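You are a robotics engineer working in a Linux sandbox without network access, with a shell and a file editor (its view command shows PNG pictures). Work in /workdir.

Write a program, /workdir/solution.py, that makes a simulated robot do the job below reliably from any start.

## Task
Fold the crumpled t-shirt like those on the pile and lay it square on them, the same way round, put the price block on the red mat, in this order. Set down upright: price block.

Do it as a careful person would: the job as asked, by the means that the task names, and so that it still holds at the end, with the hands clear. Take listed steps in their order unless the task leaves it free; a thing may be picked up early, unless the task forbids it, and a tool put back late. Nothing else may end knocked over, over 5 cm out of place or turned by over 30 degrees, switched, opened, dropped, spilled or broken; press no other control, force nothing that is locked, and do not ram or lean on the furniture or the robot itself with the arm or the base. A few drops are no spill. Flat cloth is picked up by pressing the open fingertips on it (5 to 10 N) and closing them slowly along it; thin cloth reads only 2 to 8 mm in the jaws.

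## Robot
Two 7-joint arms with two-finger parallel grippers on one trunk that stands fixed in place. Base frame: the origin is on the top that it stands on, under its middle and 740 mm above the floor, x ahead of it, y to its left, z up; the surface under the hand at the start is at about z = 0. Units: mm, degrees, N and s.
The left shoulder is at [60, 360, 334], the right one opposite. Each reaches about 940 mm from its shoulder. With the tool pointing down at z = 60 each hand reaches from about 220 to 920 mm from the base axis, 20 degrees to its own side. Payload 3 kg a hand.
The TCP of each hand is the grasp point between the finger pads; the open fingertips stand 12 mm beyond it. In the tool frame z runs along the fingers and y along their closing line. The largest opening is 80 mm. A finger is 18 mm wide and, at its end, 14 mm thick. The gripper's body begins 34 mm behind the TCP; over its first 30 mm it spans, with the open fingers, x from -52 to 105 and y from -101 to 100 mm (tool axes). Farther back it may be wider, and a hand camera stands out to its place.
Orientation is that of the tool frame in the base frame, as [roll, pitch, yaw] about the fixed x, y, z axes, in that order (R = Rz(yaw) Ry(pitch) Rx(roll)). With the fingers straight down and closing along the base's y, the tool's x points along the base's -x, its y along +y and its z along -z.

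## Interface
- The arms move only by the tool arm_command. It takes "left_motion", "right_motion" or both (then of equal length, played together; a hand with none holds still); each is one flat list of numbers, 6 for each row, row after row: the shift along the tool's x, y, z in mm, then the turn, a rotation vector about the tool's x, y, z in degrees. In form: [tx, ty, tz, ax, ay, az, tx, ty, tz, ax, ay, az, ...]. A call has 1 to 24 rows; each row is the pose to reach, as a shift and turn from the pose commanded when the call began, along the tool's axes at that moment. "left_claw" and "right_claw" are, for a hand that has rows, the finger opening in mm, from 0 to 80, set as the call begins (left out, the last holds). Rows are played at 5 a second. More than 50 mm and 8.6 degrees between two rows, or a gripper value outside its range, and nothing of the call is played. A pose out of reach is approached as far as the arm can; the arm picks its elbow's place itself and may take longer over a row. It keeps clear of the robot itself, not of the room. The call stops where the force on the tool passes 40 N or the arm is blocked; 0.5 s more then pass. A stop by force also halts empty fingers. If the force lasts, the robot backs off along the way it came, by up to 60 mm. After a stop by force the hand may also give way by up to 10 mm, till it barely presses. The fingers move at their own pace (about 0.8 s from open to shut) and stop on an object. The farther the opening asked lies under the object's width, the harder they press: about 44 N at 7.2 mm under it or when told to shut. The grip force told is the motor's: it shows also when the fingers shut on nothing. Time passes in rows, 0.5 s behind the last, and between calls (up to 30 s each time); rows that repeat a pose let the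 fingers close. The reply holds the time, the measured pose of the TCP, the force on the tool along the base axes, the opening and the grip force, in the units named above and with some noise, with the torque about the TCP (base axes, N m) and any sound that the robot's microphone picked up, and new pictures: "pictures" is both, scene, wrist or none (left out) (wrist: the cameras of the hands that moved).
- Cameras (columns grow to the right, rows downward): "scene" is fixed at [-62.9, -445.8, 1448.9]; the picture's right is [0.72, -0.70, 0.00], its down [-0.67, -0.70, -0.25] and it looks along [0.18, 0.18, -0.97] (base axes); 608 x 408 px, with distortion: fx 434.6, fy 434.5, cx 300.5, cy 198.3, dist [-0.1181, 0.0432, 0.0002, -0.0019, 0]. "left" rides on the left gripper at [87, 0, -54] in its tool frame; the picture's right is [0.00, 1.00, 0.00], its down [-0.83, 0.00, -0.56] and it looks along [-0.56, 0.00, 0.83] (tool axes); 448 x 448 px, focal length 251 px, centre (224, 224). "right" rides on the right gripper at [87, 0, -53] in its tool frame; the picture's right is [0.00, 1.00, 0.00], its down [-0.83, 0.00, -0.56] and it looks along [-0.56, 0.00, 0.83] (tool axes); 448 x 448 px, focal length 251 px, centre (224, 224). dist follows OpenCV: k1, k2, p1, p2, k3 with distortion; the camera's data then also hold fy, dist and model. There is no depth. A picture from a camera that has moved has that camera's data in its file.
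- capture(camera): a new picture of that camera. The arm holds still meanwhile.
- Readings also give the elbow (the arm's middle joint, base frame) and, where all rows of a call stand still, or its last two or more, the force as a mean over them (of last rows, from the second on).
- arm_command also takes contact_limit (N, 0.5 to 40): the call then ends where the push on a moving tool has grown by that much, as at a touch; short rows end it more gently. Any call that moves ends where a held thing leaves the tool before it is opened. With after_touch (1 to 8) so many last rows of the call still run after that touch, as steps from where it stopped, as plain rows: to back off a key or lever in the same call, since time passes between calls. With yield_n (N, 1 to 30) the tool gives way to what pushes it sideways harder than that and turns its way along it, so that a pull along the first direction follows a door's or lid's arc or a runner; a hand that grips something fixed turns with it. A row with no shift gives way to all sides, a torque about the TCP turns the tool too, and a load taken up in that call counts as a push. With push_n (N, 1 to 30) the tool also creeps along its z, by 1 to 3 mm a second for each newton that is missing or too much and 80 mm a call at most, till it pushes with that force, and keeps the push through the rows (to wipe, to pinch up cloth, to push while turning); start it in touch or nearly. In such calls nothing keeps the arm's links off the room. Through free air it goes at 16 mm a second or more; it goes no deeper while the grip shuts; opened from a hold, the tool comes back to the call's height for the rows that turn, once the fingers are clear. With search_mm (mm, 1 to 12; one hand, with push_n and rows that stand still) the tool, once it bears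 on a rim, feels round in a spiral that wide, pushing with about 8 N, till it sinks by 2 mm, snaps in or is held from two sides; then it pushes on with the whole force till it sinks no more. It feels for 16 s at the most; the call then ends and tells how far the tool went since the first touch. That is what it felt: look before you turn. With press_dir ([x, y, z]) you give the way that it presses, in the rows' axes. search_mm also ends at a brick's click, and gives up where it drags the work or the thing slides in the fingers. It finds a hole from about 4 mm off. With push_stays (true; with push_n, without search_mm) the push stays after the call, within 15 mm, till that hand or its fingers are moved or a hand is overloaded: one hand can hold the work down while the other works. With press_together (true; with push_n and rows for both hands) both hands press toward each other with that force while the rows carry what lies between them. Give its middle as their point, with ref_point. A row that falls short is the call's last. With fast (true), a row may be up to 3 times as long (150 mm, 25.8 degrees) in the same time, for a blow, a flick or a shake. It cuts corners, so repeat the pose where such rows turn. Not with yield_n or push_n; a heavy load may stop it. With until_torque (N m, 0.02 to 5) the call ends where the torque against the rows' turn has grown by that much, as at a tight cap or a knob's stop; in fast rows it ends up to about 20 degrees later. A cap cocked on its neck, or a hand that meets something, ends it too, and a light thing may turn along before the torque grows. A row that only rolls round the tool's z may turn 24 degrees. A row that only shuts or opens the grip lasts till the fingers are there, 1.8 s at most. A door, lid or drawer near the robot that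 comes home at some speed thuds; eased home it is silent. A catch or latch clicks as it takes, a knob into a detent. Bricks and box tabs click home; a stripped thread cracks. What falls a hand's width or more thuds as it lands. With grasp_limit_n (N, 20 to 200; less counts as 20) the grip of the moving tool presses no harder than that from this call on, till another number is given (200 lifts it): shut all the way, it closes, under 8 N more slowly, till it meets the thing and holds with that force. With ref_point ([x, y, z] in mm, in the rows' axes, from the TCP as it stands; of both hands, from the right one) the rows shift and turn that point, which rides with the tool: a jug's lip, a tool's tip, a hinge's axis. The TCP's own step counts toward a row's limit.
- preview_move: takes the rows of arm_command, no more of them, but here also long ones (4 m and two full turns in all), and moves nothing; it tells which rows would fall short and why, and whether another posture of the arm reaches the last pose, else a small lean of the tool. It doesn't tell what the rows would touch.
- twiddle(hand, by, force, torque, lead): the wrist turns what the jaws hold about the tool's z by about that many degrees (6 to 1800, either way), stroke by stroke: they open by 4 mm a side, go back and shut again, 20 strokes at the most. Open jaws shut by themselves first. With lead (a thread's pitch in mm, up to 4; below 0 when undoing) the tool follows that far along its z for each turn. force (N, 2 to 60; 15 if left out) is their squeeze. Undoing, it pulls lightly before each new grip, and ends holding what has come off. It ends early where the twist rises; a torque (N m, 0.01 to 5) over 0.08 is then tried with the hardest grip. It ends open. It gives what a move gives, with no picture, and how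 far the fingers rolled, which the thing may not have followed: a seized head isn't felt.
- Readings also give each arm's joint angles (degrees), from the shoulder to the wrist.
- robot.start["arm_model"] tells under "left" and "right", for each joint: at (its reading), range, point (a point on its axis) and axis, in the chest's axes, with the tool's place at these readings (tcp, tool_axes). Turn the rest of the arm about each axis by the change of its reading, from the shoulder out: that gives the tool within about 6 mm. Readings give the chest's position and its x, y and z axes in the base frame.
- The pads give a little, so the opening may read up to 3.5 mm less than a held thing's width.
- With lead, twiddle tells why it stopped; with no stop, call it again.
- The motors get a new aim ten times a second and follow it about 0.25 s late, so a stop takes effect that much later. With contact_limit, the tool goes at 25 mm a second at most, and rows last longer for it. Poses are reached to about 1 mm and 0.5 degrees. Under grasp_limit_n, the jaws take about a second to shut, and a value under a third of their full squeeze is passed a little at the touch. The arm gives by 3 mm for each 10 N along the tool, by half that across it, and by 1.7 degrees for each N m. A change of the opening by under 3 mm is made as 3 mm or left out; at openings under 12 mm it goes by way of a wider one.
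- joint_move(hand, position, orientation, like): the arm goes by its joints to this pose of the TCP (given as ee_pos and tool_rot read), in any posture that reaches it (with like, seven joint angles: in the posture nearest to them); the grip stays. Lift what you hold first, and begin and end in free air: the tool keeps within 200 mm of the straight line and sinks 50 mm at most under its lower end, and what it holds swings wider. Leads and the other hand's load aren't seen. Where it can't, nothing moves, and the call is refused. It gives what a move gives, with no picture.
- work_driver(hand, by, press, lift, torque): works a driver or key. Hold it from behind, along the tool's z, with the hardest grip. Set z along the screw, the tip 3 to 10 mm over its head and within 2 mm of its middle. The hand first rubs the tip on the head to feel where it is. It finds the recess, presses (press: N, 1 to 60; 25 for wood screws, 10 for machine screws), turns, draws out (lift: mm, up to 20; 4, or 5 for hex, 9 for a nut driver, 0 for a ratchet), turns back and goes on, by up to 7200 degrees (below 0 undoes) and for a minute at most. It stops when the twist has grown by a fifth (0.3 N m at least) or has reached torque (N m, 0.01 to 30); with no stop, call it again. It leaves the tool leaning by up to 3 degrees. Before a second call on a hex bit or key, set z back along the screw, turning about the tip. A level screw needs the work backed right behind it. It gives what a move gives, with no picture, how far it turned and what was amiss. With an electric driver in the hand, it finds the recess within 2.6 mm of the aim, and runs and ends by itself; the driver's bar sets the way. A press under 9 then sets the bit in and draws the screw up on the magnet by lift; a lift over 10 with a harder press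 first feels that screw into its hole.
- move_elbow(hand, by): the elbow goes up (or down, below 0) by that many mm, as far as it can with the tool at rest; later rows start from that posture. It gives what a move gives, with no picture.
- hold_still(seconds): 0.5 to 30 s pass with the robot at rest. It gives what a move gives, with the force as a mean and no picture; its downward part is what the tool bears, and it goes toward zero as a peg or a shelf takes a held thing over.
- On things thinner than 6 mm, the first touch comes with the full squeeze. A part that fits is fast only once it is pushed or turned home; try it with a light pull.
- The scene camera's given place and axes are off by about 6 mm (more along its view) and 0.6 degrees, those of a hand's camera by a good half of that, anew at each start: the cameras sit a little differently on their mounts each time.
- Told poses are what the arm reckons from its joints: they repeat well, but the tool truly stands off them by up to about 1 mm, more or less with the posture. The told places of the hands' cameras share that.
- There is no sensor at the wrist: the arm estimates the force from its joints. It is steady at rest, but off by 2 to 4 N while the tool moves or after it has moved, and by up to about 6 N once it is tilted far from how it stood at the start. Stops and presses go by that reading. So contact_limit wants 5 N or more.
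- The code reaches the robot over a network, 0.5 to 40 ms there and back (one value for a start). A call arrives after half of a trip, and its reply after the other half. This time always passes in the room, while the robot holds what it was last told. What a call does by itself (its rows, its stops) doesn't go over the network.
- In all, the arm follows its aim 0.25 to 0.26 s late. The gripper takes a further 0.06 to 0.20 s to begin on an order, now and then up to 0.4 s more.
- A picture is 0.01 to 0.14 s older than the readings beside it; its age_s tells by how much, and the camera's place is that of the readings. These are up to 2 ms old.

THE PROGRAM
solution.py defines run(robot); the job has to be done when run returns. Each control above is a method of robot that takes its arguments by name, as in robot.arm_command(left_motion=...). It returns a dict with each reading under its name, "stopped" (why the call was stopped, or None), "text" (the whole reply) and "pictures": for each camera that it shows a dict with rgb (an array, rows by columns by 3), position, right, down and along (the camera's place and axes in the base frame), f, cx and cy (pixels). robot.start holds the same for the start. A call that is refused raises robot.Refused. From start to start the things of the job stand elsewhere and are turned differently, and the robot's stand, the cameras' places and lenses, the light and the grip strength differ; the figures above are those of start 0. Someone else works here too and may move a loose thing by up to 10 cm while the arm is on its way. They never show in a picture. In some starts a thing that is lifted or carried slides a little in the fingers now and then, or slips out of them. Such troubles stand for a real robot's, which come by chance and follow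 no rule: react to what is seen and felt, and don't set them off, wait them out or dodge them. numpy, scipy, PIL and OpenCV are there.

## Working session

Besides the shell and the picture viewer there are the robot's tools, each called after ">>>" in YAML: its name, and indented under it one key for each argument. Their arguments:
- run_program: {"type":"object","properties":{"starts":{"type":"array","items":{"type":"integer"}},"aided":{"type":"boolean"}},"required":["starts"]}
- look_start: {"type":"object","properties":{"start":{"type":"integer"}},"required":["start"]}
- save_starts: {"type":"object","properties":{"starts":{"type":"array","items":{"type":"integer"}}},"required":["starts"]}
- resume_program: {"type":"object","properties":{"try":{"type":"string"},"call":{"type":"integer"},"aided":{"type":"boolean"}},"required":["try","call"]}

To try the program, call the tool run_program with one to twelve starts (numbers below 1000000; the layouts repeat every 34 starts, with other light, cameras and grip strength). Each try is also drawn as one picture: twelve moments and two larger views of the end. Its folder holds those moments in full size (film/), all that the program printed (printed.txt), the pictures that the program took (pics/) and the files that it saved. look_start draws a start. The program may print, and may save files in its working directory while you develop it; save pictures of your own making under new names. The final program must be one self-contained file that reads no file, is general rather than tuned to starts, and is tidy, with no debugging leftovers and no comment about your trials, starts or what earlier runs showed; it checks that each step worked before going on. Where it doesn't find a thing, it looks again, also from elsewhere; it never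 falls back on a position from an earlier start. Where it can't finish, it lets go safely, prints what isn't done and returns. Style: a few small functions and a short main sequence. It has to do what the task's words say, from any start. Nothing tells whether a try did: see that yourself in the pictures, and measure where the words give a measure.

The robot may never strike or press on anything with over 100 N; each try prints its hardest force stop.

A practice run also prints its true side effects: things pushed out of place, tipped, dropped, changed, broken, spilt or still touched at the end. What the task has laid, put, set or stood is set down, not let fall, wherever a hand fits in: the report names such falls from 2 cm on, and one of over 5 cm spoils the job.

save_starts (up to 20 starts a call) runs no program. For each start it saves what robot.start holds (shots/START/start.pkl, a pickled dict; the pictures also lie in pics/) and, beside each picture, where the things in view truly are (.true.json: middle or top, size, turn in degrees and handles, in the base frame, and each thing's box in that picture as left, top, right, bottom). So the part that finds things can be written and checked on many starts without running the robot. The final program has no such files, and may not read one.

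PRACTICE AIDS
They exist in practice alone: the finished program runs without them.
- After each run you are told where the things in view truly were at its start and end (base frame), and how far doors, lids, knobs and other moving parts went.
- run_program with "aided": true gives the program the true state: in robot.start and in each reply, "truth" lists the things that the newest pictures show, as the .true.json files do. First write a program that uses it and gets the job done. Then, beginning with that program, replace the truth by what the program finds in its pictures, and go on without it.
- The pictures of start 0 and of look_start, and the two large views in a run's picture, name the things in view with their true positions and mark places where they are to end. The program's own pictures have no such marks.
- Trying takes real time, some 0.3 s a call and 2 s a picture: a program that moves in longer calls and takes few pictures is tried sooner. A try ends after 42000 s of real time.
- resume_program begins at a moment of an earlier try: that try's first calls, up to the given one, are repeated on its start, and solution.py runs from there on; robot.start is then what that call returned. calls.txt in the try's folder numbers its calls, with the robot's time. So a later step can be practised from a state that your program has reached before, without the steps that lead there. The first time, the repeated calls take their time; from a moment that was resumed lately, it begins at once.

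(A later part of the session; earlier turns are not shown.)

View /workdir/tmp/v.jpg

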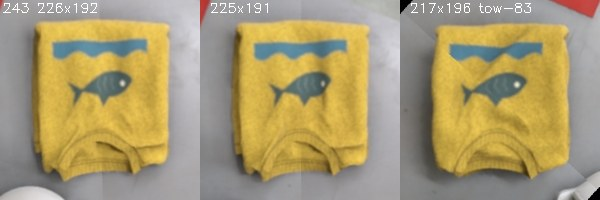

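```bash
cd /workdir; wc -l dev/*.py; cat dev/c_steps.py
```

```text
  403 dev/a_geo.py
  130 dev/b_see.py
  687 dev/c_steps.py
    7 dev/final.py
   52 dev/h_log.py
   38 dev/kin.py
   23 dev/main.py
    1 dev/model.py
   39 dev/r0.py
   26 dev/r1.py
   27 dev/r10.py
   18 dev/r11.py
   15 dev/r12.py
   28 dev/r2.py
   19 dev/r3.py
   11 dev/r4.py
    6 dev/r5.py
   32 dev/r6.py
    3 dev/r7.py
   41 dev/r7lib.py
   19 dev/r8.py
   19 dev/r9.py
 1644 total


# ---------------------------------------------------------------- looking round

def nearer(place):
    return 'left' if place[1] > 0 else 'right'


def look(arms, centre, apart=150, z=400):
    """A picture from each hand of the table round `centre`."""
    arms.travel(leaned({h: np.r_[centre + [0, apart * SIDE[h]], z, -90 * SIDE[h], 0, 8 * SIDE[h]] for h in HANDS}))
    return arms.shots()


def overhead(arms, centre, z=290, sides=(-40, 40)):
    """Pictures from side by side, straight above `centre`, by the nearer hand."""
    hand = nearer(centre)
    out = heading(way(heading(centre - SHOULDER[hand])) + way(heading(centre - POLE)))
    pictures = []
    for side in sides:
        xy = Frame(centre, out).at(34, side)
        arms.travel(leaned({hand: np.r_[xy, z, wrist_turn(hand, xy, out), -16 * way(out)]}))
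        pictures += arms.shots([hand])
    return pictures


def survey(arms, attempt=0):
    """A coarse plan of all the table. Each further attempt sees it from other places."""
    ahead = (0, 70, -70)[attempt % 3]
    arms.travel({hand: rest(hand) + [ahead, 0, 0, 0, 0, 0] for hand in HANDS})
    return Plan(arms.shots() + look(arms, np.array([330 + ahead, 0]), 230, 450), (300, 0), (400, 920), cell=4, z=20)


class Folded(Frame):
    """A folded shirt: a frame at its middle that faces its collar, its length, width and the height of its top."""

    def __init__(self, plan, mask, top):
        frame, *size = box(plan.xy[mask])
        marks = plan.xy[mask & plan.printed()]
        if len(marks) * plan.cell ** 2 < 500:
            raise Failed('no print shows on the folded shirt')
        quarter = round(wrap(heading(frame.origin - marks.mean(axis=0)) - frame.angle) / 90)
        super().__init__(frame.origin, wrap(frame.angle + 90 * quarter))
        self.length, self.width = self.size = np.roll(size, quarter)
        self.top, self.plan, self.points, self.rim = top, plan, plan.xy[mask], self.origin + RIM * self.size @ self.axes

    def gap(self, points):
        """How far the points are from the shirt; below zero within it."""
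        beyond = abs(self.of(points)) - self.size / 2
        return norm(np.maximum(beyond, 0), axis=-1) + np.minimum(beyond.max(axis=-1), 0)


def measure_folded(arms, centre, beside=None):
    """Measure the folded shirt near `centre`, from right above it. `beside` is a pile that is no part of it."""
    def found(plan):
        return plan.nearest(plan.cloth() & (beside.gap(plan.xy) > 10 if beside else True), centre, 15000)

    for _ in range(3):
        pictures = overhead(arms, centre, 330)
        plan = Plan(pictures, centre, 230, z=40)
        top = np.median(plan.heights(110)[found(plan)])
        plan = Plan(pictures, centre, 230, z=top - 8)
        shirt = Folded(plan, found(plan), top)
        if norm(shirt.origin - centre) < 45:
            break
        centre = shirt.origin
    log('folded', show(shirt))
    return shirt


def measure_packet(arms, site):
    """Measure the folded shirt, which has to lie whole on the table."""
    packet = measure_folded(arms, site.shirt, site.pile)
    site.shirt = packet.origin
    if abs(packet.size - site.pile.size).max() > 60:
        raise Failed('the shirt has not kept its shape')
    return packet


class Site:
    """The pile, the middle of the heap, the table's front edge, the floor to open the shirt out on and the bench to fold it at."""

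    def __init__(self, arms):
        for attempt in range(3):
            plan = survey(arms, attempt)
            blobs = plan.blobs(plan.cloth(), 15000)
            if len(blobs) > 1:
                break
        else:
            raise Failed('the pile and the shirt are not both in sight')
        blobs.sort(key=lambda blob: -(blob & plan.printed()).sum() * (blob.sum() / np.prod(box(plan.xy[blob])[1:])) ** 4)
        self.front = front_edge(plan.pictures[2:])
        ROOM['behind'] = min(ROOM['behind'], self.front - TABLE[0] + 15)
        self.heap = plan.xy[max(blobs[1:], key=np.sum)].mean(axis=0)
        self.pile = measure_folded(arms, plan.xy[blobs[0]].mean(axis=0))
        self.blocks = [plan.xy[blob].mean(axis=0) for blob in self.sighted(plan, WOOD, BLOCK)[:1]]
        self.floor, self.bench = choose_places(self.pile, self.front)
        self.draped = False     # whether the flat shirt lies partly over the pile
        self.shirt = None       # the shirt's middle, once it is folded
        log('site', self.front, self.heap.round(), show(self.bench), np.round(self.blocks).tolist(), {h: m.round(1).tolist() for h, m in arms.mounts.items()})

    def clash(self, frames, size, clear_of_pile=False):
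        """How far cloth of this size, at these frames, would run into something or off the table."""
        rims = np.array([frame.origin + RIM * size @ frame.axes for frame in frames])
        gaps = [norm(rims - centre, axis=2) - radius for centre, radius in FEET + [(place, 40) for place in self.blocks]]
        gaps += [self.pile.gap(rims) - 10] * clear_of_pile
        over_edge = max(rims[..., 0].max() - min(self.front + 20, AHEAD - 15), self.front - TABLE[0] - rims[..., 0].min(),
                        abs(rims[..., 1]).max() - TABLE[1])
        return max(0, 12 - np.min(gaps)) + max(0, over_edge)

    def sighted(self, plan, colour, size):
        """The patches on the table that may be a thing of this colour and size, those nearest to the pile first."""
        gap, area = self.pile.gap(plan.xy), size[0] * size[1]
        blobs = plan.blobs(plan.colour(*colour) & (gap > 12) & (plan.xy[..., 0] < self.front + 10), area / 4)
        return sorted((blob for blob in blobs if blob.sum() * plan.cell ** 2 < 4 * area), key=lambda blob: gap[blob].mean())


def outline(arms, site):
    """The points of the table that the shirt covers."""
    middle = site.bench.at(200)
    plan = Plan(look(arms, middle), middle, 380)
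    on_bench = (abs(site.bench.of(plan.xy) - [FLAT[0] / 2, 0]) < FLAT / 2).all(axis=2)
    return plan.xy[plan.nearest(plan.cloth() & ((site.pile.gap(plan.xy) > 25) | on_bench & site.draped), middle, 15000)]


# ---------------------------------------------------------------- handling cloth

def point(xy, z, closing, tilt=0):
    return np.r_[xy, z, closing, tilt]


def pressing(pose, width):
    """The pose at the height where the fingertips, `width` apart, press on cloth that lies on the table."""
    corners = rotation(pose).apply(list(product((-9, 9), (-width / 2, width / 2), [TIP])))
    return np.r_[pose[:2], 1.8 - corners[:, 2].min(), pose[3:]]


def pinch(arms, station, width, inward=np.zeros(2), thick=CLOTH):
    """Press the open fingertips on the cloth and close them toward `inward`. A hand that has caught less than `thick` bites deeper."""
    hands = list(station)
    for more in (0, 7, 14):
        low = {hand: pressing(pose, width + more) + np.r_[inward * more / 2, 0, 0, 0, 0] for hand, pose in station.items()}
        arms.move([raised(low, by) for by in (50, 38, 27, 16, 6, 4, 3, 2, 1, 0)], 30, claw=width + more)
        excess = {hand: np.clip(arms.reading[hand + '_contact_force'][2] - V['force'], -V['force'], 8) for hand in low}
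        arms.play([{hand: pose + [0, 0, excess[hand] / 4, 0, 0, 0] for hand, pose in arms.poses(low).items()}])
        low = arms.poses(low)
        for eased_by in (0, 3, 6):
            shut = {hand: pose + np.r_[inward * (width + more) / 2, eased_by, 0, 0, 0] for hand, pose in low.items()}
            if arms.play(divided([arms.poses(low), shut], 12) + [shut] * 2, claw=0):
                break
        station = {hand: pose for hand, pose in station.items() if arms.opening(hand) < thick}
        if more == 14 or not station:
            break
        log('REBITE', list(station))
        arms.play([raised(arms.poses(station), by) for by in (4, 4, 4, 25)], claw=30)
    check_hold(arms, hands)


def check_hold(arms, hands):
    if not all(map(arms.holds, hands)):
        raise Failed('it is not in the jaws')


def release(arms, slack, wipe=()):
    """Loosen the shut jaws by `slack`, draw them along the stations `wipe` so that the cloth slides out, and back them out."""
    way_out = [arms.poses(arms.shut()), *wipe]
    clear = {hand: backed(pose, 40) for hand, pose in way_out[-1].items()}
    arms.play(way_out[:1] * 3 + divided(way_out + [clear], 15), claw=[slack + 2 * arms.opening(hand) for hand in way_out[0]])
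    arms.play([clear] * 2 + divided([clear, over(clear, 70)], 35), claw=80)


def lead(arms, ways, inward, width, left_over=0, thick=CLOTH):
    """Pinch the cloth at the start of one of the ways and take it along, but for the last `left_over` stations. Returns those."""
    stations = arms.start_on(ways)
    reached = len(stations) - left_over
    pinch(arms, stations[0], width, way(inward), thick)
    log('leans', [round(p[4:] @ way(inward - 90)) for p in stations[-1].values()] if left_over else '')
    arms.move(stations[1:reached], 32)
    check_hold(arms, stations[0])
    return stations[reached:]


def press_along(arms, ways):
    """Press the open fingertips on the cloth and slide it along the table."""
    stations = arms.start_on(ways)
    arms.move([raised(stations[0], by) for by in (40, 28, 17, 8, 0)], 30, claw=80)
    arms.play(stations[:1] * 9, push_n=10)
    low = arms.poses(stations[0])
    arms.move([{h: np.r_[pose[:2], low[h][2], pose[3:]] for h, pose in station.items()} for station in stations[1:]], 25, push_n=10)
    arms.move([raised(arms.poses(low), 30), over(arms.poses(low), 80)], 30)


def turn_over(start, end, inward, heights):
    """A track that takes an edge from `start` over to `end`, by way of six heights."""
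    return [point(start + (end - start) * part, z, inward) for part, z in zip((0.07, 0.25, 0.5, 0.75, 0.93, 1), heights)]


def until(done, step, arms, site, points, *more):
    """Do a step on the shirt, look at it, and do the step again while its outline is not as it should be."""
    for _ in range(4):
        try:
            step(arms, site, points, *more)
        except Failed as failure:
            log('FAILED', step.__name__, failure)
            arms.let_go()
        points = outline(arms, site)
        if done(site, points, *more):
            return points
        log('NOT DONE', step.__name__)
    raise Failed('the step "%s" does not come out right' % step.__name__.replace('_', ' '))


# ---------------------------------------------------------------- spreading the shirt

def choose_places(pile, front):
    """The floor to open the shirt out on, and the bench to fold it at: a frame that stands at the hem's middle and faces the collar."""
    side = np.sign(pile.origin[1])
    if abs(pile.origin[1]) < 350:
        return Frame((front - 95, side * ((side * pile.rim[:, 1]).min() - 190)), 0), Frame((90, -25 * side), 0)
    if front < 610:
        return Frame((min(345, front - 90), 0), 0), Frame((np.clip(front - 402, 58, 90), 0), 0)
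    return Frame((345, 0), 180), Frame((min(front - 85, 595), -108), 180)


def heap_lobes(arms, place):
    """The points that the heap covers and the tips of what sticks out of it, the large and flat ones first."""
    for _ in range(3):
        plan = Plan(overhead(arms, place), place, 230, z=10)
        heap = plan.nearest(plan.cloth(), place, 12000)
        place, last = plan.xy[heap].mean(axis=0), place
        if norm(place - last) < 45:
            break
    heights = plan.heights()
    lobes = sorted(plan.lobes(heap), key=lambda lobe: -lobe[0].sum() / (max(np.median(heights[lobe[0]]), 15) + 10))
    log('lobes', place.round(), [(tip.round().tolist(), int(part.sum() * 4), float(np.median(heights[part]))) for part, tip in lobes])
    return plan.xy[heap], lobes


def bring_heap(arms, site):
    """Slide the heap to the floor, its collar to the back of that frame. Returns the ways from its middle to the left and right cuff."""
    points, lobes = heap_lobes(arms, site.heap)
    if len(lobes) < 3:
        raise Failed('the collar and the cuffs do not all show')
    heap = points.mean(axis=0)
    collar, *cuffs = [tip for _, tip in sorted(lobes[:3], key=lambda lobe: -lobe[0].sum())]
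    now = Frame(np.mean(cuffs, axis=0), heading(cuffs[0] - cuffs[1]) - 90)
    now = Frame(now.origin, now.angle + 180 * (now.of(collar)[0] > 0))
    goal = Frame(site.floor.origin, now.angle + wrap(site.floor.angle - now.angle))
    track = [point(heap, 30, now.angle), point(heap, 36, now.angle), point(goal.at(*now.of(heap)), 36, goal.angle)]
    stations = arms.start_on(ways_along([track], site.pile))
    arms.move([raised(stations[0], by) for by in (40, 25, 12, 0)], 30, claw=80)
    arms.jaws(stations[0], 0)
    check_hold(arms, stations[0])
    arms.move(stations[1:])
    release(arms, 80)
    site.heap = goal.at(*now.of(heap))
    return [goal.at(0, side * norm(cuffs[0] - cuffs[1]) / 2) - site.heap for side in (1, -1)]


def outermost(points, direction):
    """A place on the cloth near its farthest reach in this direction."""
    return points[np.argsort(-points @ direction)[:70]].mean(axis=0)


def open_out(arms, site, points, cuffs):
    """Hang the shirt by its cuffs, pull it wide and lay it down hem first."""
    floor = site.floor
    if np.ptp(floor.of(points)[:, 1]) < 330:
        points, lobes = heap_lobes(arms, points.mean(axis=0))
        middle = points.mean(axis=0)
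        left, right = (min([tip for _, tip in lobes if norm(tip - middle - cuff) < 60] or [outermost(points, cuff)],
                           key=lambda tip: norm(tip - middle - cuff)) for cuff in cuffs)
        log('cuffs', (left - middle - cuffs[0]).round(), (right - middle - cuffs[1]).round())
    else:
        left, right = (outermost(points, side * floor.axes[1]) for side in (1, -1))
    if norm(left - right) < 140:
        raise Failed('the cuffs do not both show')
    angle = floor.angle + wrap(heading(left - right) - 90 - floor.angle)
    hang = [(-80, 420, 200), (-125, 330, 235), (-110, 305, 235), (-70, 265, 235), (-5, 187, 235), (60, 110, 225), (65, 60, 190)]
    tracks = [[point(cuff + 4 * side * way(angle + 90), z, angle) for z in (20, 150)]
              + [point(np.minimum(floor.at(s, side * t), (site.front - 60, np.inf)), z, floor.angle) for s, z, t in hang]
              for cuff, side in ((left, 1), (right, -1))]
    stations = arms.start_on(ways_along(tracks, site.pile))

    def wider(station, by):
        return {hand: pose + [0, by * SIDE[hand], 0, 0, 0, 0] for hand, pose in station.items()}

    pinch(arms, stations[0], 60)
    arms.move(stations[1:4])
    arms.play([wider(stations[3], by) for by in range(3, 19, 3)], contact_limit=5)
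    check_hold(arms, HANDS)
< truncated lines 316-440 >
....xy[ndimage.binary_opening(plan.cloth()) & (site.pile.gap(plan.xy) > 25)])
    with suppress(Failed):
        s = np.mean([edge(st, 1, t, -1, 25) for t in (-55, 55)])
        left, right = (edge(st, 0, s + 25, side) for side in (1, -1))
        log('drift', round(s), round((left + right) / 2), 'w', round(left - right))
        if abs(left - right - site.pile.width) < 40:
            return np.clip([s, (left + right) / 2], -60, 60) @ hem.axes
    return np.zeros(2)


def fold_half(arms, site, points):
    """Fold the collar end over, so that the shoulders come to lie on the hem. A hem too near the robot is first drawn away from it."""
    hem = hem_frame(points, site.bench.angle, 300)[0]
    draw = max(0, min(215, site.front - 195) - hem.origin[0])
    st, inward, tracks = hem.of(points), hem.angle + 180, []
    left, right = (edge(st, 0, st[:, 0].max() - 56, side) for side in (1, -1))
    for half in max((left - right) / 2 - 15, 72) * np.array([1, -1]):
        t = (left + right) / 2 + half
        top = edge(st, 1, t, 1)
        flap = max(38, hem.at(top, t)[0] + 26 - site.front)
        grip, start, end = hem.at(top - flap, t), hem.at(top - flap + draw, t), hem.at(flap - 23 + draw, 1.04 * half)
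        log('strip', show(hem), st[:, 0].max().round(), round(top), round(flap), round(t), 'w', round(left - right))
        lifted = [point(grip, 24, inward)] + [point(xy, 40, inward) for xy in (grip, start) if draw]
        tracks.append([point(grip - 25 * way(inward), 21, inward, 3), *lifted, *turn_over(start, end, inward, (92, 135, 133, 103, 68, 34)),
                       point(end + (2 * flap - 44) * way(inward), 42, inward, 22)])
    last = lead(arms, ways_along(tracks, site.pile, steady=12), inward, 50, left_over=3)
    drift = np.r_[hem_drift(arms, site, Frame(hem.at(draw), hem.angle)), 0]
    arms.move([shifted(station, drift) for station in last[:2]], 35)
    release(arms, 12, [shifted(last[2], drift)])


def is_halved(site, points):
    return box(points)[1] < 1.3 * site.pile.length


def tuck_in(arms, site):
    """Push back a sleeve that peeps out at a side of the folded shirt."""
    packet = measure_packet(arms, site)
    st = packet.of(packet.points)
    for side in (1, -1):
        reaches = {s: edge(st, 0, s, side, 4) for s in range(-60, 49, 6)}
        s, flank = max(reaches, key=lambda s: side * reaches[s]), np.median(list(reaches.values()))
        log('peep', side, s, round(side * (reaches[s] - flank)))
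        if side * (reaches[s] - flank) > 8:
            track = [point(packet.at(s, t + side * by), 28, packet.angle) for t, by in ((reaches[s], 22), (flank, -12), (flank, 20))]
            stations = arms.start_on(ways_along([track], site.pile, len(track), most=35))
            low = [raised({hand: pressing(pose, 10) for hand, pose in station.items()}, 8) for station in stations]
            arms.move([raised(low[0], 35), raised(low[0], 12), *low, raised(low[-1], 60)], 15, claw=10)
            arms.jaws(low[0], 80)


def fold_shirt(arms, site, points):
    """Fold both sides of the flat shirt in and then fold it in half."""
    points = fold_sides(arms, site, points)
    if hem_of(site, points, 220)[0].at(STRIP)[0] > site.front + 10:
        points = draw_back(arms, site, points)
    site.shirt = until(is_halved, fold_half, arms, site, points).mean(axis=0)
    try:
        tuck_in(arms, site)
    except Failed:
        arms.let_go()


# ---------------------------------------------------------------- stacking

def sliding(site, packet, stage):
    """How much the folded shirt runs into on its clearest way along the table to `stage`, and its frames on that way."""
    options = []
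    for aside in product((0, -130, 130), repeat=2):
        frames = route(packet, stage, (packet.origin + stage.origin) / 2 + aside)
        options.append((site.clash(frames[1:], packet.size, True) + 0.01 * norm(aside), frames))
    return min(options, key=first)


def staging(site, packet, far_side=False):
    """Where to lay the folded shirt, turned like the pile, for one straight pull onto it; and how ill that goes.

    The pull is best by a corner of the fold, and fair by a side. The open collar end must not lead.
    """
    pile, size, options = site.pile, packet.size, []
    for pull in np.arange(-177.5, 180, 5):
        stage = Frame(pile.at(*-way(pull) * ((size / abs(way(pull))).min() + 105)), pile.angle)
        faults = site.clash(route(stage, pile)[:-1], size) + (0 if far_side else sliding(site, packet, stage)[0])
        cost = 3 * faults + np.interp(pull, (-180, -152, -120, -87, -70, 0, 70, 87, 120, 135, 152, 180), (20, 0, 25, 25, 110, 300, 110, 45, 45, 5, 0, 20))
        options.append((cost + cramp([pile.at(*rim_grip(packet, pull, 10))], 185), stage))
    log('stage', far_side, *[(round(c), show(f)) for c, f in [min(options, key=first)]])
    return min(options, key=first)


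def crossing(site, packet):
    """How to tow the folded shirt over the pile to its far side: the frames at both ends, the bend between them and the leading side."""
    pile, size, options = site.pile, packet.size, []
    for *ahead, before, beyond, pull in product(range(270, 380, 15), range(220, 420, 20), (-60, 0, 60, 120), (350, 420), (270, 320), (139, -152)):
        start, bend, end = np.c_[ahead, pile.origin[1] + np.sign(pile.origin[1]) * np.array([-before, -90, beyond])]
        start, end = Frame(start, heading(bend - start) - pull), Frame(end, heading(end - bend) - pull)
        turns = abs(wrap(start.angle - packet.angle)) + 2 * abs(wrap(end.angle - pile.angle)) + abs(wrap(end.angle - start.angle))
        faults = site.clash(route(start, end, bend, 14), size) + site.clash([start, end], size, True)
        options.append((3 * faults + 0.2 * turns, start, end, bend, pull))
    log('cross', *[(round(c), show(a), show(b), d.round(), p) for c, a, b, d, p in [min(options, key=first)]])
    return min(options, key=first)[1:]


def slide(arms, site, packet, stage):
    """Press the open fingertips on the leading part of the folded shirt and slide it along the table."""
    frames = sliding(site, packet, stage)[1]
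    ahead = np.clip(packet.of(stage.origin) / 4, -45, 45)
    ways = [ways_along([[point(f.at(*ahead * share), max(packet.top + 4, 30), f.angle + closing) for f in frames]], site.pile, len(frames))
            for closing, share in ((0, (0.5, 1.2)), (90, (1, 0.5)))]
    press_along(arms, ways[0] + ways[1])


def slide_to(arms, site, packet, stage):
    """Slide the folded shirt until it lies at `stage`, and return it as it then lies."""
    for _ in range(3):
        if abs(wrap(packet.angle - stage.angle)) < 7 and norm(packet.origin - stage.origin) < 25:
            break
        site.shirt = stage.origin
        slide(arms, site, packet, stage)
        packet = measure_packet(arms, site)
    return packet


def rim_grip(packet, pull, inside):
    """The place so far inside the folded shirt's rim by which a pull in this direction does not turn it."""
    drag = np.array([-2, 5 * np.sign(pull) - 3])       # where its drag acts, from its middle
    return drag + way(pull) * ((packet.size / 2 - inside - drag * np.sign(way(pull))) / abs(way(pull))).min()


def held_high(station):
    """The station raised so far that the body of the leaning gripper does not press on the cloth."""
    pose, = station.values()
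    return raised(station, max(0, -8 - rotation(pose).apply(BODY)[:, 2].min()))


def tow(arms, site, packet, goal, pull, bend=None):
    """Pinch the folded shirt's rim on the side `pull`, lift that and tow the shirt to `goal`, over the pile or onto it."""
    pile, by_side, out = site.pile, rim_grip(packet, pull, 32)[0] > -45, way(pull)
    grip = rim_grip(packet, pull, V['inside'] if by_side else 32)
    width = min(norm(rim_grip(packet, pull, 0) - grip) + 18, V['inside'] + 22)

    def at(frame, z, beyond=0, tilt=0):
        return point(frame.at(*grip + beyond * out), z, frame.angle + pull + 180, tilt)

    log('draw', round(wrap(pull)), grip.round(), round(width))
    track, top = [at(packet, 22, width / 2, V['tilt']), at(packet, 40), at(packet, pile.top + 70, 25)], pile.top
    _, *frames, goal = route(packet, goal, bend, round(norm(goal.origin - packet.origin) / 85) + 1)
    for frame in frames:
        if pile.gap(frame.at(*grip)) > 30 and norm(frame.origin - goal.origin) < norm(pile.origin - goal.origin):
            top = 0
        track.append(at(frame, top + 78))
    goal = Frame(goal.at(*out * (9 if by_side else 0)), goal.angle)
    wipe = max(10, 28 - cramp([goal.at(*grip + 28 * out)], 140))
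    track += [at(goal, top + 62, -29), at(goal, top + 52, -6), at(goal, top + 35, 8), at(goal, top + 37, wipe)]
    ways = [(effort, stations[:1] + list(map(held_high, stations[1:]))) for effort, stations in ways_along([track], pile, steady=12)]
    release(arms, 18, lead(arms, ways, track[0][3], width, left_over=1, thick=5.5 if by_side else 3))
    site.shirt = goal.origin


def landing(site, pull):
    """Where to aim on the pile: a little off an arm's foot that is near, and against the shirt's drift."""
    pile = site.pile
    shift = min(product(range(-8, 9, 2), repeat=2),
                key=lambda shift: site.clash([Frame(pile.at(*shift), pile.angle)], pile.size + 24) + 0.5 * norm(shift))
    log('landing', np.array(shift))
    return Frame(pile.at(*shift + 3 * (pull < 0) * way(pull + 90)), pile.angle)


def stack(arms, site):
    """Line the folded shirt up beside the pile and tow it up onto it, from the far side if the near one has no room."""
    pile, packet = site.pile, measure_packet(arms, site)
    (cost, stage), (far_cost, far_stage) = (staging(site, packet, far_side) for far_side in (False, True))
    if cost > far_cost + 65 and abs(pile.origin[1]) > max(350, abs(packet.origin[1])):
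        stage = far_stage
        start, end, bend, pull = crossing(site, packet)
        tow(arms, site, slide_to(arms, site, packet, start), end, pull, bend)
        packet = measure_packet(arms, site)
    packet = slide_to(arms, site, packet, stage)
    pull = wrap(heading(pile.origin - packet.origin) - pile.angle)
    tow(arms, site, packet, landing(site, pull), pull)


def lies_square(arms, site):
    """Whether the shirt, which is what stands higher than the pile did, lies square on it."""
    pile = site.pile
    whole = measure_folded(arms, pile.origin)
    if whole.top < pile.top + 10:
        raise Failed('the shirt is not on the pile')
    shirt = whole.plan.nearest(whole.plan.cloth() & (whole.plan.heights(110) > whole.top - 17), pile.origin, 15000)
    low, high = np.percentile(pile.of(whole.plan.xy[shirt]), [1, 99], axis=0)
    log('square', low.round(), high.round())
    return bool(abs(low + high).max() / 2 < 22 and (whole.size - pile.size).max() < 35)


# ---------------------------------------------------------------- the block

def find(arms, site, colour, size, place=None):
    """A frame along the thing of this colour and size, seen from right above. It is first looked for at `place`."""
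    for attempt in range(4):
        places = [place]
        if place is None or attempt:
            plan = survey(arms, attempt)
            places = [plan.xy[blob].mean(axis=0) for blob in site.sighted(plan, colour, size)[:2]]
        for place in places:
            for _ in range(3):
                plan = Plan(overhead(arms, place, 240, sides=[0]), place, 170, cell=1, z=size[2])
                found = [box(plan.xy[blob]) for blob in site.sighted(plan, colour, size)]
                log('  find', size, place.round(), [(show(f), round(a), round(b)) for f, a, b in found])
                if not found:
                    break
                frame, length, width = min(found, key=lambda one: norm(np.subtract(one[1:], size[:2])))
                if norm(frame.origin - place) < 25 and abs(np.subtract((length, width), size[:2])).max() < 14:
                    return frame
                place = frame.origin
    raise Failed('the %s is not in sight' % ('block' if size == BLOCK else 'mat'))


def body_gap(poses, pile):
    """How far the gripper's body stays from the pile with the folded shirt on it."""
    places = poses[:, None, :3] + BODY @ rotation(poses).as_matrix().transpose(0, 2, 1)
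    return np.hypot(np.maximum(pile.gap(places[..., :2]), 0), np.maximum(places[..., 2] - pile.top - 25, 0)).min()


def block_ways(site, block, mat):
    """Ways to take the block and set it on the mat, the easiest first. The hand leans alike all along, so it stays upright."""
    hand, options = nearer(mat.origin), []
    for quarter, lean, turn, shift in product(range(4), (0, 12, 22, 30, 38, 46), range(0, 360, 15), (-14, 0, 14)):
        take, put = (np.r_[xy, z, wrist_turn(hand, xy, yaw)] for xy, z, yaw in (
            (block.origin, 25, block.angle + 90 * quarter), (mat.at(shift), 25 + MAT[2], mat.angle + turn)))
        carry = np.vstack([take, np.linspace(take, put, 7) + [0, 0, 16, 0], put])
        poses = np.c_[carry, -lean * way(carry[:, 3]).T]
        cost = (3 * strain({hand: poses}) + 5 * max(0, 22 - body_gap(poses, site.pile)) + 0.015 * lean ** 2
                + 25 * (quarter % 2) + 0.4 * abs(shift) + 0.08 * abs(put[3] - take[3]) + 40 * abs(way(turn + 90 * quarter)[1]))
        options.append((cost, poses))
    return [(cost, [{hand: pose} for pose in (backed(poses[0], 80), *poses, backed(poses[-1], 60))])
            for cost, poses in sorted(options, key=first)[:12:3]]


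def move_block(arms, site):
    """Take the block, carry it just above the table, set it down on the mat and see that it stands there."""
    mat, block = find(arms, site, RED, MAT), find(arms, site, WOOD, BLOCK, *site.blocks)
    hover, take, *carry, put, away = arms.start_on(block_ways(site, block, mat))
    hand, = take
    arms.move([hover], claw=80)
    plan = Plan(arms.shots([hand]), block.origin, 70, cell=1, z=BLOCK[2] * 0.7)
    seen = plan.xy[plan.nearest(plan.colour(*WOOD), block.origin, 900)].mean(axis=0)
    log('hover', block.of(seen).round())
    if norm(seen - block.origin) > 16:
        raise Failed('the block has been moved')
    arms.move([take], 20, contact_limit=15)
    arms.jaws([hand], 0, grasp_limit_n=30)
    if arms.opening(hand) < BLOCK[1] - 8:
        raise Failed('the block is not in the jaws')
    arms.move(carry, 25)
    arms.play(divided([carry[-1], put], 4) + [put], contact_limit=20)
    arms.jaws([hand], 80)
    arms.move([away, over(put, 130)], 30)
    offset = mat.of(find(arms, site, WOOD, BLOCK, mat.origin).origin)
    log('on mat', offset.round())
    if abs(offset[0]) > 26 or abs(offset[1]) > 18:
        raise Failed('the block does not stand on the mat')


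def retried(arms, step, *args):
    """Do a step; where it fails, let go and begin it anew."""
    for last in (False, False, False, True):
        try:
            return step(arms, *args)
        except Failed as failure:
            log('FAILED', step.__name__, failure)
            if last:
                raise
            arms.let_go()
```

```bash
cd /workdir; cat dev/main.py; cat dev/h_log.py; cat dev/final.py; cat dev/mk.sh
```

```text
def run(robot):
    robot = Spy(robot)
    arms = Arms(robot)
    to_do = ['fold the shirt', 'lay it square on the pile', 'put the price block on the red mat']
    try:
        arms.draw_in()
        site = Site(arms)
        fold_shirt(arms, site, spread_shirt(arms, site))
        del to_do[0]
        site.pile = measure_folded(arms, site.pile.origin)
        retried(arms, stack, site)
        square = lies_square(arms, site)
        to_do = to_do[square:]
        retried(arms, move_block, site)
        print('Done.' if square else 'Not done: the shirt lies on the pile, but not quite square.')
    except (Failed, robot.Refused) as failure:
        print('Stopped, because %s. Not done: %s.' % (failure, '; '.join(to_do)))
        with suppress(Failed, robot.Refused):
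            arms.let_go()
    with suppress(Failed, robot.Refused):
        arms.travel({})


# ---------------------------------------------------------------- harness
import time, pickle, json
LOG = open('log.txt', 'w')
def log(*a): print(*a, file=LOG, flush=True)
MOUNTS = {h: [0, 0, 0] for h in HANDS}
class Spy:
    def __init__(s, robot):
        s.r = robot; s.start = robot.start; s.Refused = robot.Refused; s.t0 = time.time(); s.n = 0; s.truth = {}
        s.note(robot.start); globals()['VARIANT'] = [int(b) for b in format(int(robot.start['pictures']['left']['rgb'].sum()) % 4, '02b')] if robot.start.get('pictures') and 'left' in robot.start['pictures'] else [0, 0]
        if 'left_ee_pos' not in s.start: s.start = s.hold_still(seconds=0.5)
        if s.start['time_s'] > 1:
            s.start = dict(s.start, pictures={h: h for h in HANDS}); globals()['mount_error'] = lambda h: np.array(MOUNTS[h], float)
    def note(s, rep):
        for t in rep.get('truth') or []:
            k = t['name'] + (str(int(t['centre'][2] > 20)) if 'folded' in t['name'] else '') if 'centre' in t else t['name']
            tag = {'folded yellow t-shirt1': 'truepile', 'price block': 'trueblock'}.get(k)
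            if tag and (k not in s.truth or norm(np.subtract(t['centre'], s.truth[k]['centre'])) > 2): log(tag, (*t['centre'][:2], wrap(t['yaw'] + 90)))
            s.truth[k] = t
    def __getattr__(s, name):
        def call(**kw):
            try: rep = getattr(s.r, name)(**kw)
            except s.Refused as e: s.n += 1; log(s.n, name, 'REFUSED', kw.get('hand'), np.round(kw.get('position', 0)), np.round(kw.get('like', 0)), str(e)[:60]); raise
            s.n += 1; s.note(rep)
            if name == 'preview_move':
                if 'short' in rep['text']: log(s.n, 'preview', rep['text'][:200].replace('\n', ' | '))
            elif name == 'capture':
                t = [t for t in rep.get('truth') or [] if t['name'] == 'yellow t-shirt']
                log(s.n, 'shot', kw['camera'], [(np.array(k['own_corners']).astype(int).tolist(), k['neck'], k['lies_open'], k['top_z']) for k in t])
            else:
                rows = max([len(v) // 6 for k, v in kw.items() if 'motion' in k] + [0])
                log(s.n, name[:3], rows, ','.join(k for k in kw if 'motion' not in k and 'claw' not in k) if name != 'joint_move' else kw['hand'][0], 't=%.1f' % rep['time_s'], 'real=%.0f' % (time.time() - s.t0), (rep.get('stopped') or '').replace('stopped in', 'STOP').replace('the force on the tool', 'force')[:75],
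                    *['%s(%d %d %d) F%d o%s j%d,%d,%d,%d' % (h[0], *np.round(rep[h + '_ee_pos']), round(rep[h + '_contact_force'][2]), rep[h + '_opening'], *rep[h + '_joint angles'][1:5]) for h in HANDS])
                extra = [l for l in rep['text'].split('\n') if not l.startswith(('left_', 'right_', 'chest', 'time_s', 'stopped', 'left joints', 'right joints', 'stops so far'))]
                if extra and name != 'move_elbow': log('    ', str(extra)[:300])
            return rep
        return call
def true_sleeves(t):
    z = lambda p: complex(p[0], p[1])
    a, b = z(t['own_corners'][2]), z(t['own_corners'][3]); A, B = complex(137, -206), complex(145, -22)
    return [np.array([w.real, w.imag]) for w in (a + (w - A) * (b - a) / (B - A) for w in (complex(120, -8), complex(128, -212)))]
def show(f): return '%s %.1f' % (f.origin.round(), f.angle) + (' %.0fx%.0f top %.0f' % (f.length, f.width, f.top) if hasattr(f, 'top') else '')

def why(stations, pile):
    rows = divided([over(stations[0])] + stations + [over(stations[-1])], 30)
    best = None
    F = faults({h: np.array([r[h] for r in rows]) for h in rows[0]}, pile); i = norm(F, axis=1).argmax()
    B = 'h- h+ cam h0 h1 h2 el f1 f2 f3 wr'.split()
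    N = [h[0] + ':' + n for h in rows[0] for n in ['j%d' % k for k in range(1, 8)] + [a + '.' + b for a in 'table ahead behind pole Lfoot Rfoot pile'.split() for b in B]] + ['arms.' + b for b in B]
    return '' if norm(F[i]) < 25 else 'row %d/%d %s %s' % (i, len(rows), [(N[k], int(F[i, k])) for k in np.argsort(-F[i])[:3]], [np.round(p).astype(int).tolist() for p in rows[i].values()])
V = dict(inside=44, tilt=6, force=4)
# builds the clean file
import re, sys
src=''.join(open('/workdir/dev/%s.py'%f).read() for f in ('a_geo','b_see','c_steps'))+'\n\n'+open('/workdir/dev/main.py').read().lstrip('\n')
src=''.join(l for l in src.splitlines(True) if not re.match(r'\s*(log\(|robot = Spy)',l))
src=re.sub(r'\n{4,}','\n\n\n',src).rstrip('\n')+'\n'
assert not re.search(r'\b(log|show|why|Spy)\(',src.replace('np.log(',''))
open(sys.argv[1] if len(sys.argv)>1 else '/workdir/solution.py','w').write(src); compile(src,'s','exec'); print(len(src.splitlines()),'lines')
#!/bin/sh
# mk.sh runfile : builds solution.py for practice
cd /workdir; cat dev/a_geo.py dev/b_see.py dev/c_steps.py dev/h_log.py "$@" > solution.py; python3 -m py_compile solution.py
```

```bash
cd /workdir; sed -n 312,445p dev/c_steps.py
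```

```text
    return FLAT[1] / 2 - abs(hem.of(site.pile.rim)[:, 1]).min()


def lay_flat(arms, site, points):
    """Hang the shirt by its hem and lay it down collar first, its hem at the bench's origin."""
    bench, (hem, width, _) = site.bench, hem_frame(points, site.bench.angle, 80)
    lay = [(460, 430), (435, 402), (330, 330), (210, 210), (150, 150), (90, 90), (45, 48), (25, 27)]
    tracks = []
    for t in (width / 2 - 18, 18 - width / 2):
        grip = edge(hem.of(points), 1, t, -1) + 27
        if site.pile.gap(hem.at(grip, t)) < 15:
            raise Failed('the hem lies on the pile')
        step_up = np.interp(site.pile.gap(bench.at(60, t)), (30, 70), (site.pile.top + 9, 0))
        tracks.append([point(hem.at(grip + s, t), z, hem.angle) for s, z in ((-20, 20), (10, 120), (60, 250), (160, 460))]
                      + [point(np.minimum(bench.at(s, t), (AHEAD - 100, np.inf)), z + step_up * (s < 250), bench.angle) for s, z in lay])
    stations = arms.start_on(ways_along(tracks, site.pile))
    pinch(arms, stations[0], 40, way(hem.angle))
    arms.move(stations[1:5])
    arms.move(stations[4:])
    check_hold(arms, HANDS)
    release(arms, 30)
    site.draped = overlap(site, bench) > 0


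def lies_flat(site, points):
    hem, width, fill = hem_frame(points, site.bench.angle, 170)
    log('flat', show(hem), round(width), round(fill, 3), hem.of(points)[:, 0].max().round())
    laid_out = hem.of(points)[:, 0].max() > (310 if points[:, 0].max() > site.front else 0.93 * FLAT[0])
    return width > 1.6 * site.pile.width and fill > (0.91 if site.draped else 0.95) and laid_out


def spread_shirt(arms, site):
    """Get from the heap to the shirt lying flat, face down, on the bench. Returns its outline."""
    cuffs = retried(arms, bring_heap, site)
    points = until(hem_shows, open_out, arms, site, np.array([site.heap]), cuffs)
    return until(lies_flat, lay_flat, arms, site, points)


# ---------------------------------------------------------------- folding

def flap_grips(site, points, hem, side, line):
    """Where the hem and the sleeve on one side still reach out beyond the line t = `line`, as (s, t) of the edge."""
    st = hem.of(points[points[:, 0] < site.front])
    sleeve = max(range(260, max(int(st[:, 0].max()) - 30, 262), 6), key=lambda s: side * edge(st, 0, s, side, 14) - 0.6 * abs(s - 325))
    bottom = min(range(42, 100, 4), key=lambda s: max(0, 104 - hem.at(s)[0]) + max(0, hem.at(s, line + 75 * side)[0] + 30 - site.front)
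                 + max(0, 205 - min(norm(hem.at(s, line + 70 * side) - foot) for foot in SHOULDER.values())))
    return [(s, edge(st, 0, s, side)) for s in (bottom, sleeve) if side * (edge(st, 0, s, side) - line) > 32]


def fold_side(arms, site, points, hem, side, line):
    """Fold one side of the shirt in, about the line t = `line` of the hem's frame."""
    inward, tracks = hem.angle - 90 * side, []
    for s, t in flap_grips(site, points, hem, side, line):
        grip = t - 24 * side
        flap = abs(grip - line)
        laid = flap - 12 if s < FLAT[0] / 2 else min(flap - 38, 80 if hem.at(FLAT[0])[0] > site.front else 100)
        start, end = hem.at(s, grip), hem.at(s, line - side * max(laid, 12))
        log('  grip', s, round(grip), round(line), round(laid))
        heights = np.linspace(20, 28, 6) + min(flap, 130) * np.array([0.38, 0.65, 0.75, 0.65, 0.38, 0])
        tracks.append([point(hem.at(s, grip + 18 * side), 21, inward)] + turn_over(start, end, inward, heights))
    lead(arms, ways_along(tracks, site.pile), inward, 36)
    release(arms, 24)


def side_is_in(*args):
    return not flap_grips(*args)


def slide_shirt(arms, site, hem, goal, side=0):
    """Slide the shirt by both hands, pressed on one side of it or on its middle, till its hem is at `goal`. Returns its outline."""
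    frames = route(hem, goal, count=4)
    spots = np.percentile([s for s in range(60, 375, 5) if 190 < hem.at(s)[0] < min(site.front - 35, AHEAD - 125)], [0, 100])
    log('aside', show(goal), spots)
    closings = [0] if site.draped else [0, 90]
    press_along(arms, [way for closing in closings for way in ways_along(
        [[point(f.at(s, (25 if closing else 50) * side), 22, f.angle + closing) for f in frames] for s in spots], site.pile, len(frames))])
    site.bench, site.draped = goal, False
    return outline(arms, site)


def fold_sides(arms, site, points):
    """Fold one side in, slide the shirt by it, which draws the other sleeve out straight and the shirt off the pile, and fold that side in."""
    hem, half = hem_of(site, points, 170)[0], site.pile.width / 2 - 7
    side = -np.sign(hem.of(site.pile.origin)[1]) if site.draped else -1
    until(side_is_in, fold_side, arms, site, points, hem, side, side * half)
    aside = Frame(hem.at(15 * site.draped, side * np.clip(overlap(site, hem) + 35, 120, 165)), hem.angle)
    points = slide_shirt(arms, site, hem, aside, side)
    hem, width = hem_of(site, points, 170)
    return until(side_is_in, fold_side, arms, site, points, hem, -side, side * (width / 2 - 7 - 2 * half))


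def draw_back(arms, site, points):
    """Slide the strip back between the pole and an arm's foot, till its collar end is on the table; fold in what stands out there."""
    points = slide_shirt(arms, site, hem_of(site, points, 220)[0], Frame((max(site.front + 3 - STRIP, 8), GAP), 0))
    hem, half = hem_of(site, points, 170)[0], site.pile.width / 2 - 7
    for side in (1, -1):
        if not side_is_in(site, points, hem, side, side * half):
            points = until(side_is_in, fold_side, arms, site, points, hem, side, side * half)
    return points


def hem_drift(arms, site, hem):
    """How far the strip's hem, as the hands above it see it, has come to lie off this frame."""
    plan = Plan(arms.shots(), hem.origin, 170, z=12)
    st = hem.of(plan.xy[ndimage.binary_opening(plan.cloth()) & (site.pile.gap(plan.xy) > 25)])
    with suppress(Failed):
        s = np.mean([edge(st, 1, t, -1, 25) for t in (-55, 55)])
        left, right = (edge(st, 0, s + 25, side) for side in (1, -1))
        log('drift', round(s), round((left + right) / 2), 'w', round(left - right))
        if abs(left - right - site.pile.width) < 40:
            return np.clip([s, (left + right) / 2], -60, 60) @ hem.axes
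    return np.zeros(2)


def fold_half(arms, site, points):
    """Fold the collar end over, so that the shoulders come to lie on the hem. A hem too near the robot is first drawn away from it."""
    hem = hem_frame(points, site.bench.angle, 300)[0]
    draw = max(0, min(215, site.front - 195) - hem.origin[0])
    st, inward, tracks = hem.of(points), hem.angle + 180, []
    left, right = (edge(st, 0, st[:, 0].max() - 56, side) for side in (1, -1))
    for half in max((left - right) / 2 - 15, 72) * np.array([1, -1]):
        t = (left + right) / 2 + half
        top = edge(st, 1, t, 1)
        flap = max(38, hem.at(top, t)[0] + 26 - site.front)
        grip, start, end = hem.at(top - flap, t), hem.at(top - flap + draw, t), hem.at(flap - 23 + draw, 1.04 * half)
        log('strip', show(hem), st[:, 0].max().round(), round(top), round(flap), round(t), 'w', round(left - right))
        lifted = [point(grip, 24, inward)] + [point(xy, 40, inward) for xy in (grip, start) if draw]
        tracks.append([point(grip - 25 * way(inward), 21, inward, 3), *lifted, *turn_over(start, end, inward, (92, 135, 133, 103, 68, 34)),
                       point(end + (2 * flap - 44) * way(inward), 42, inward, 22)])
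    last = lead(arms, ways_along(tracks, site.pile, steady=12), inward, 50, left_over=3)
    drift = np.r_[hem_drift(arms, site, Frame(hem.at(draw), hem.angle)), 0]
    arms.move([shifted(station, drift) for station in last[:2]], 35)
    release(arms, 12, [shifted(last[2], drift)])
```

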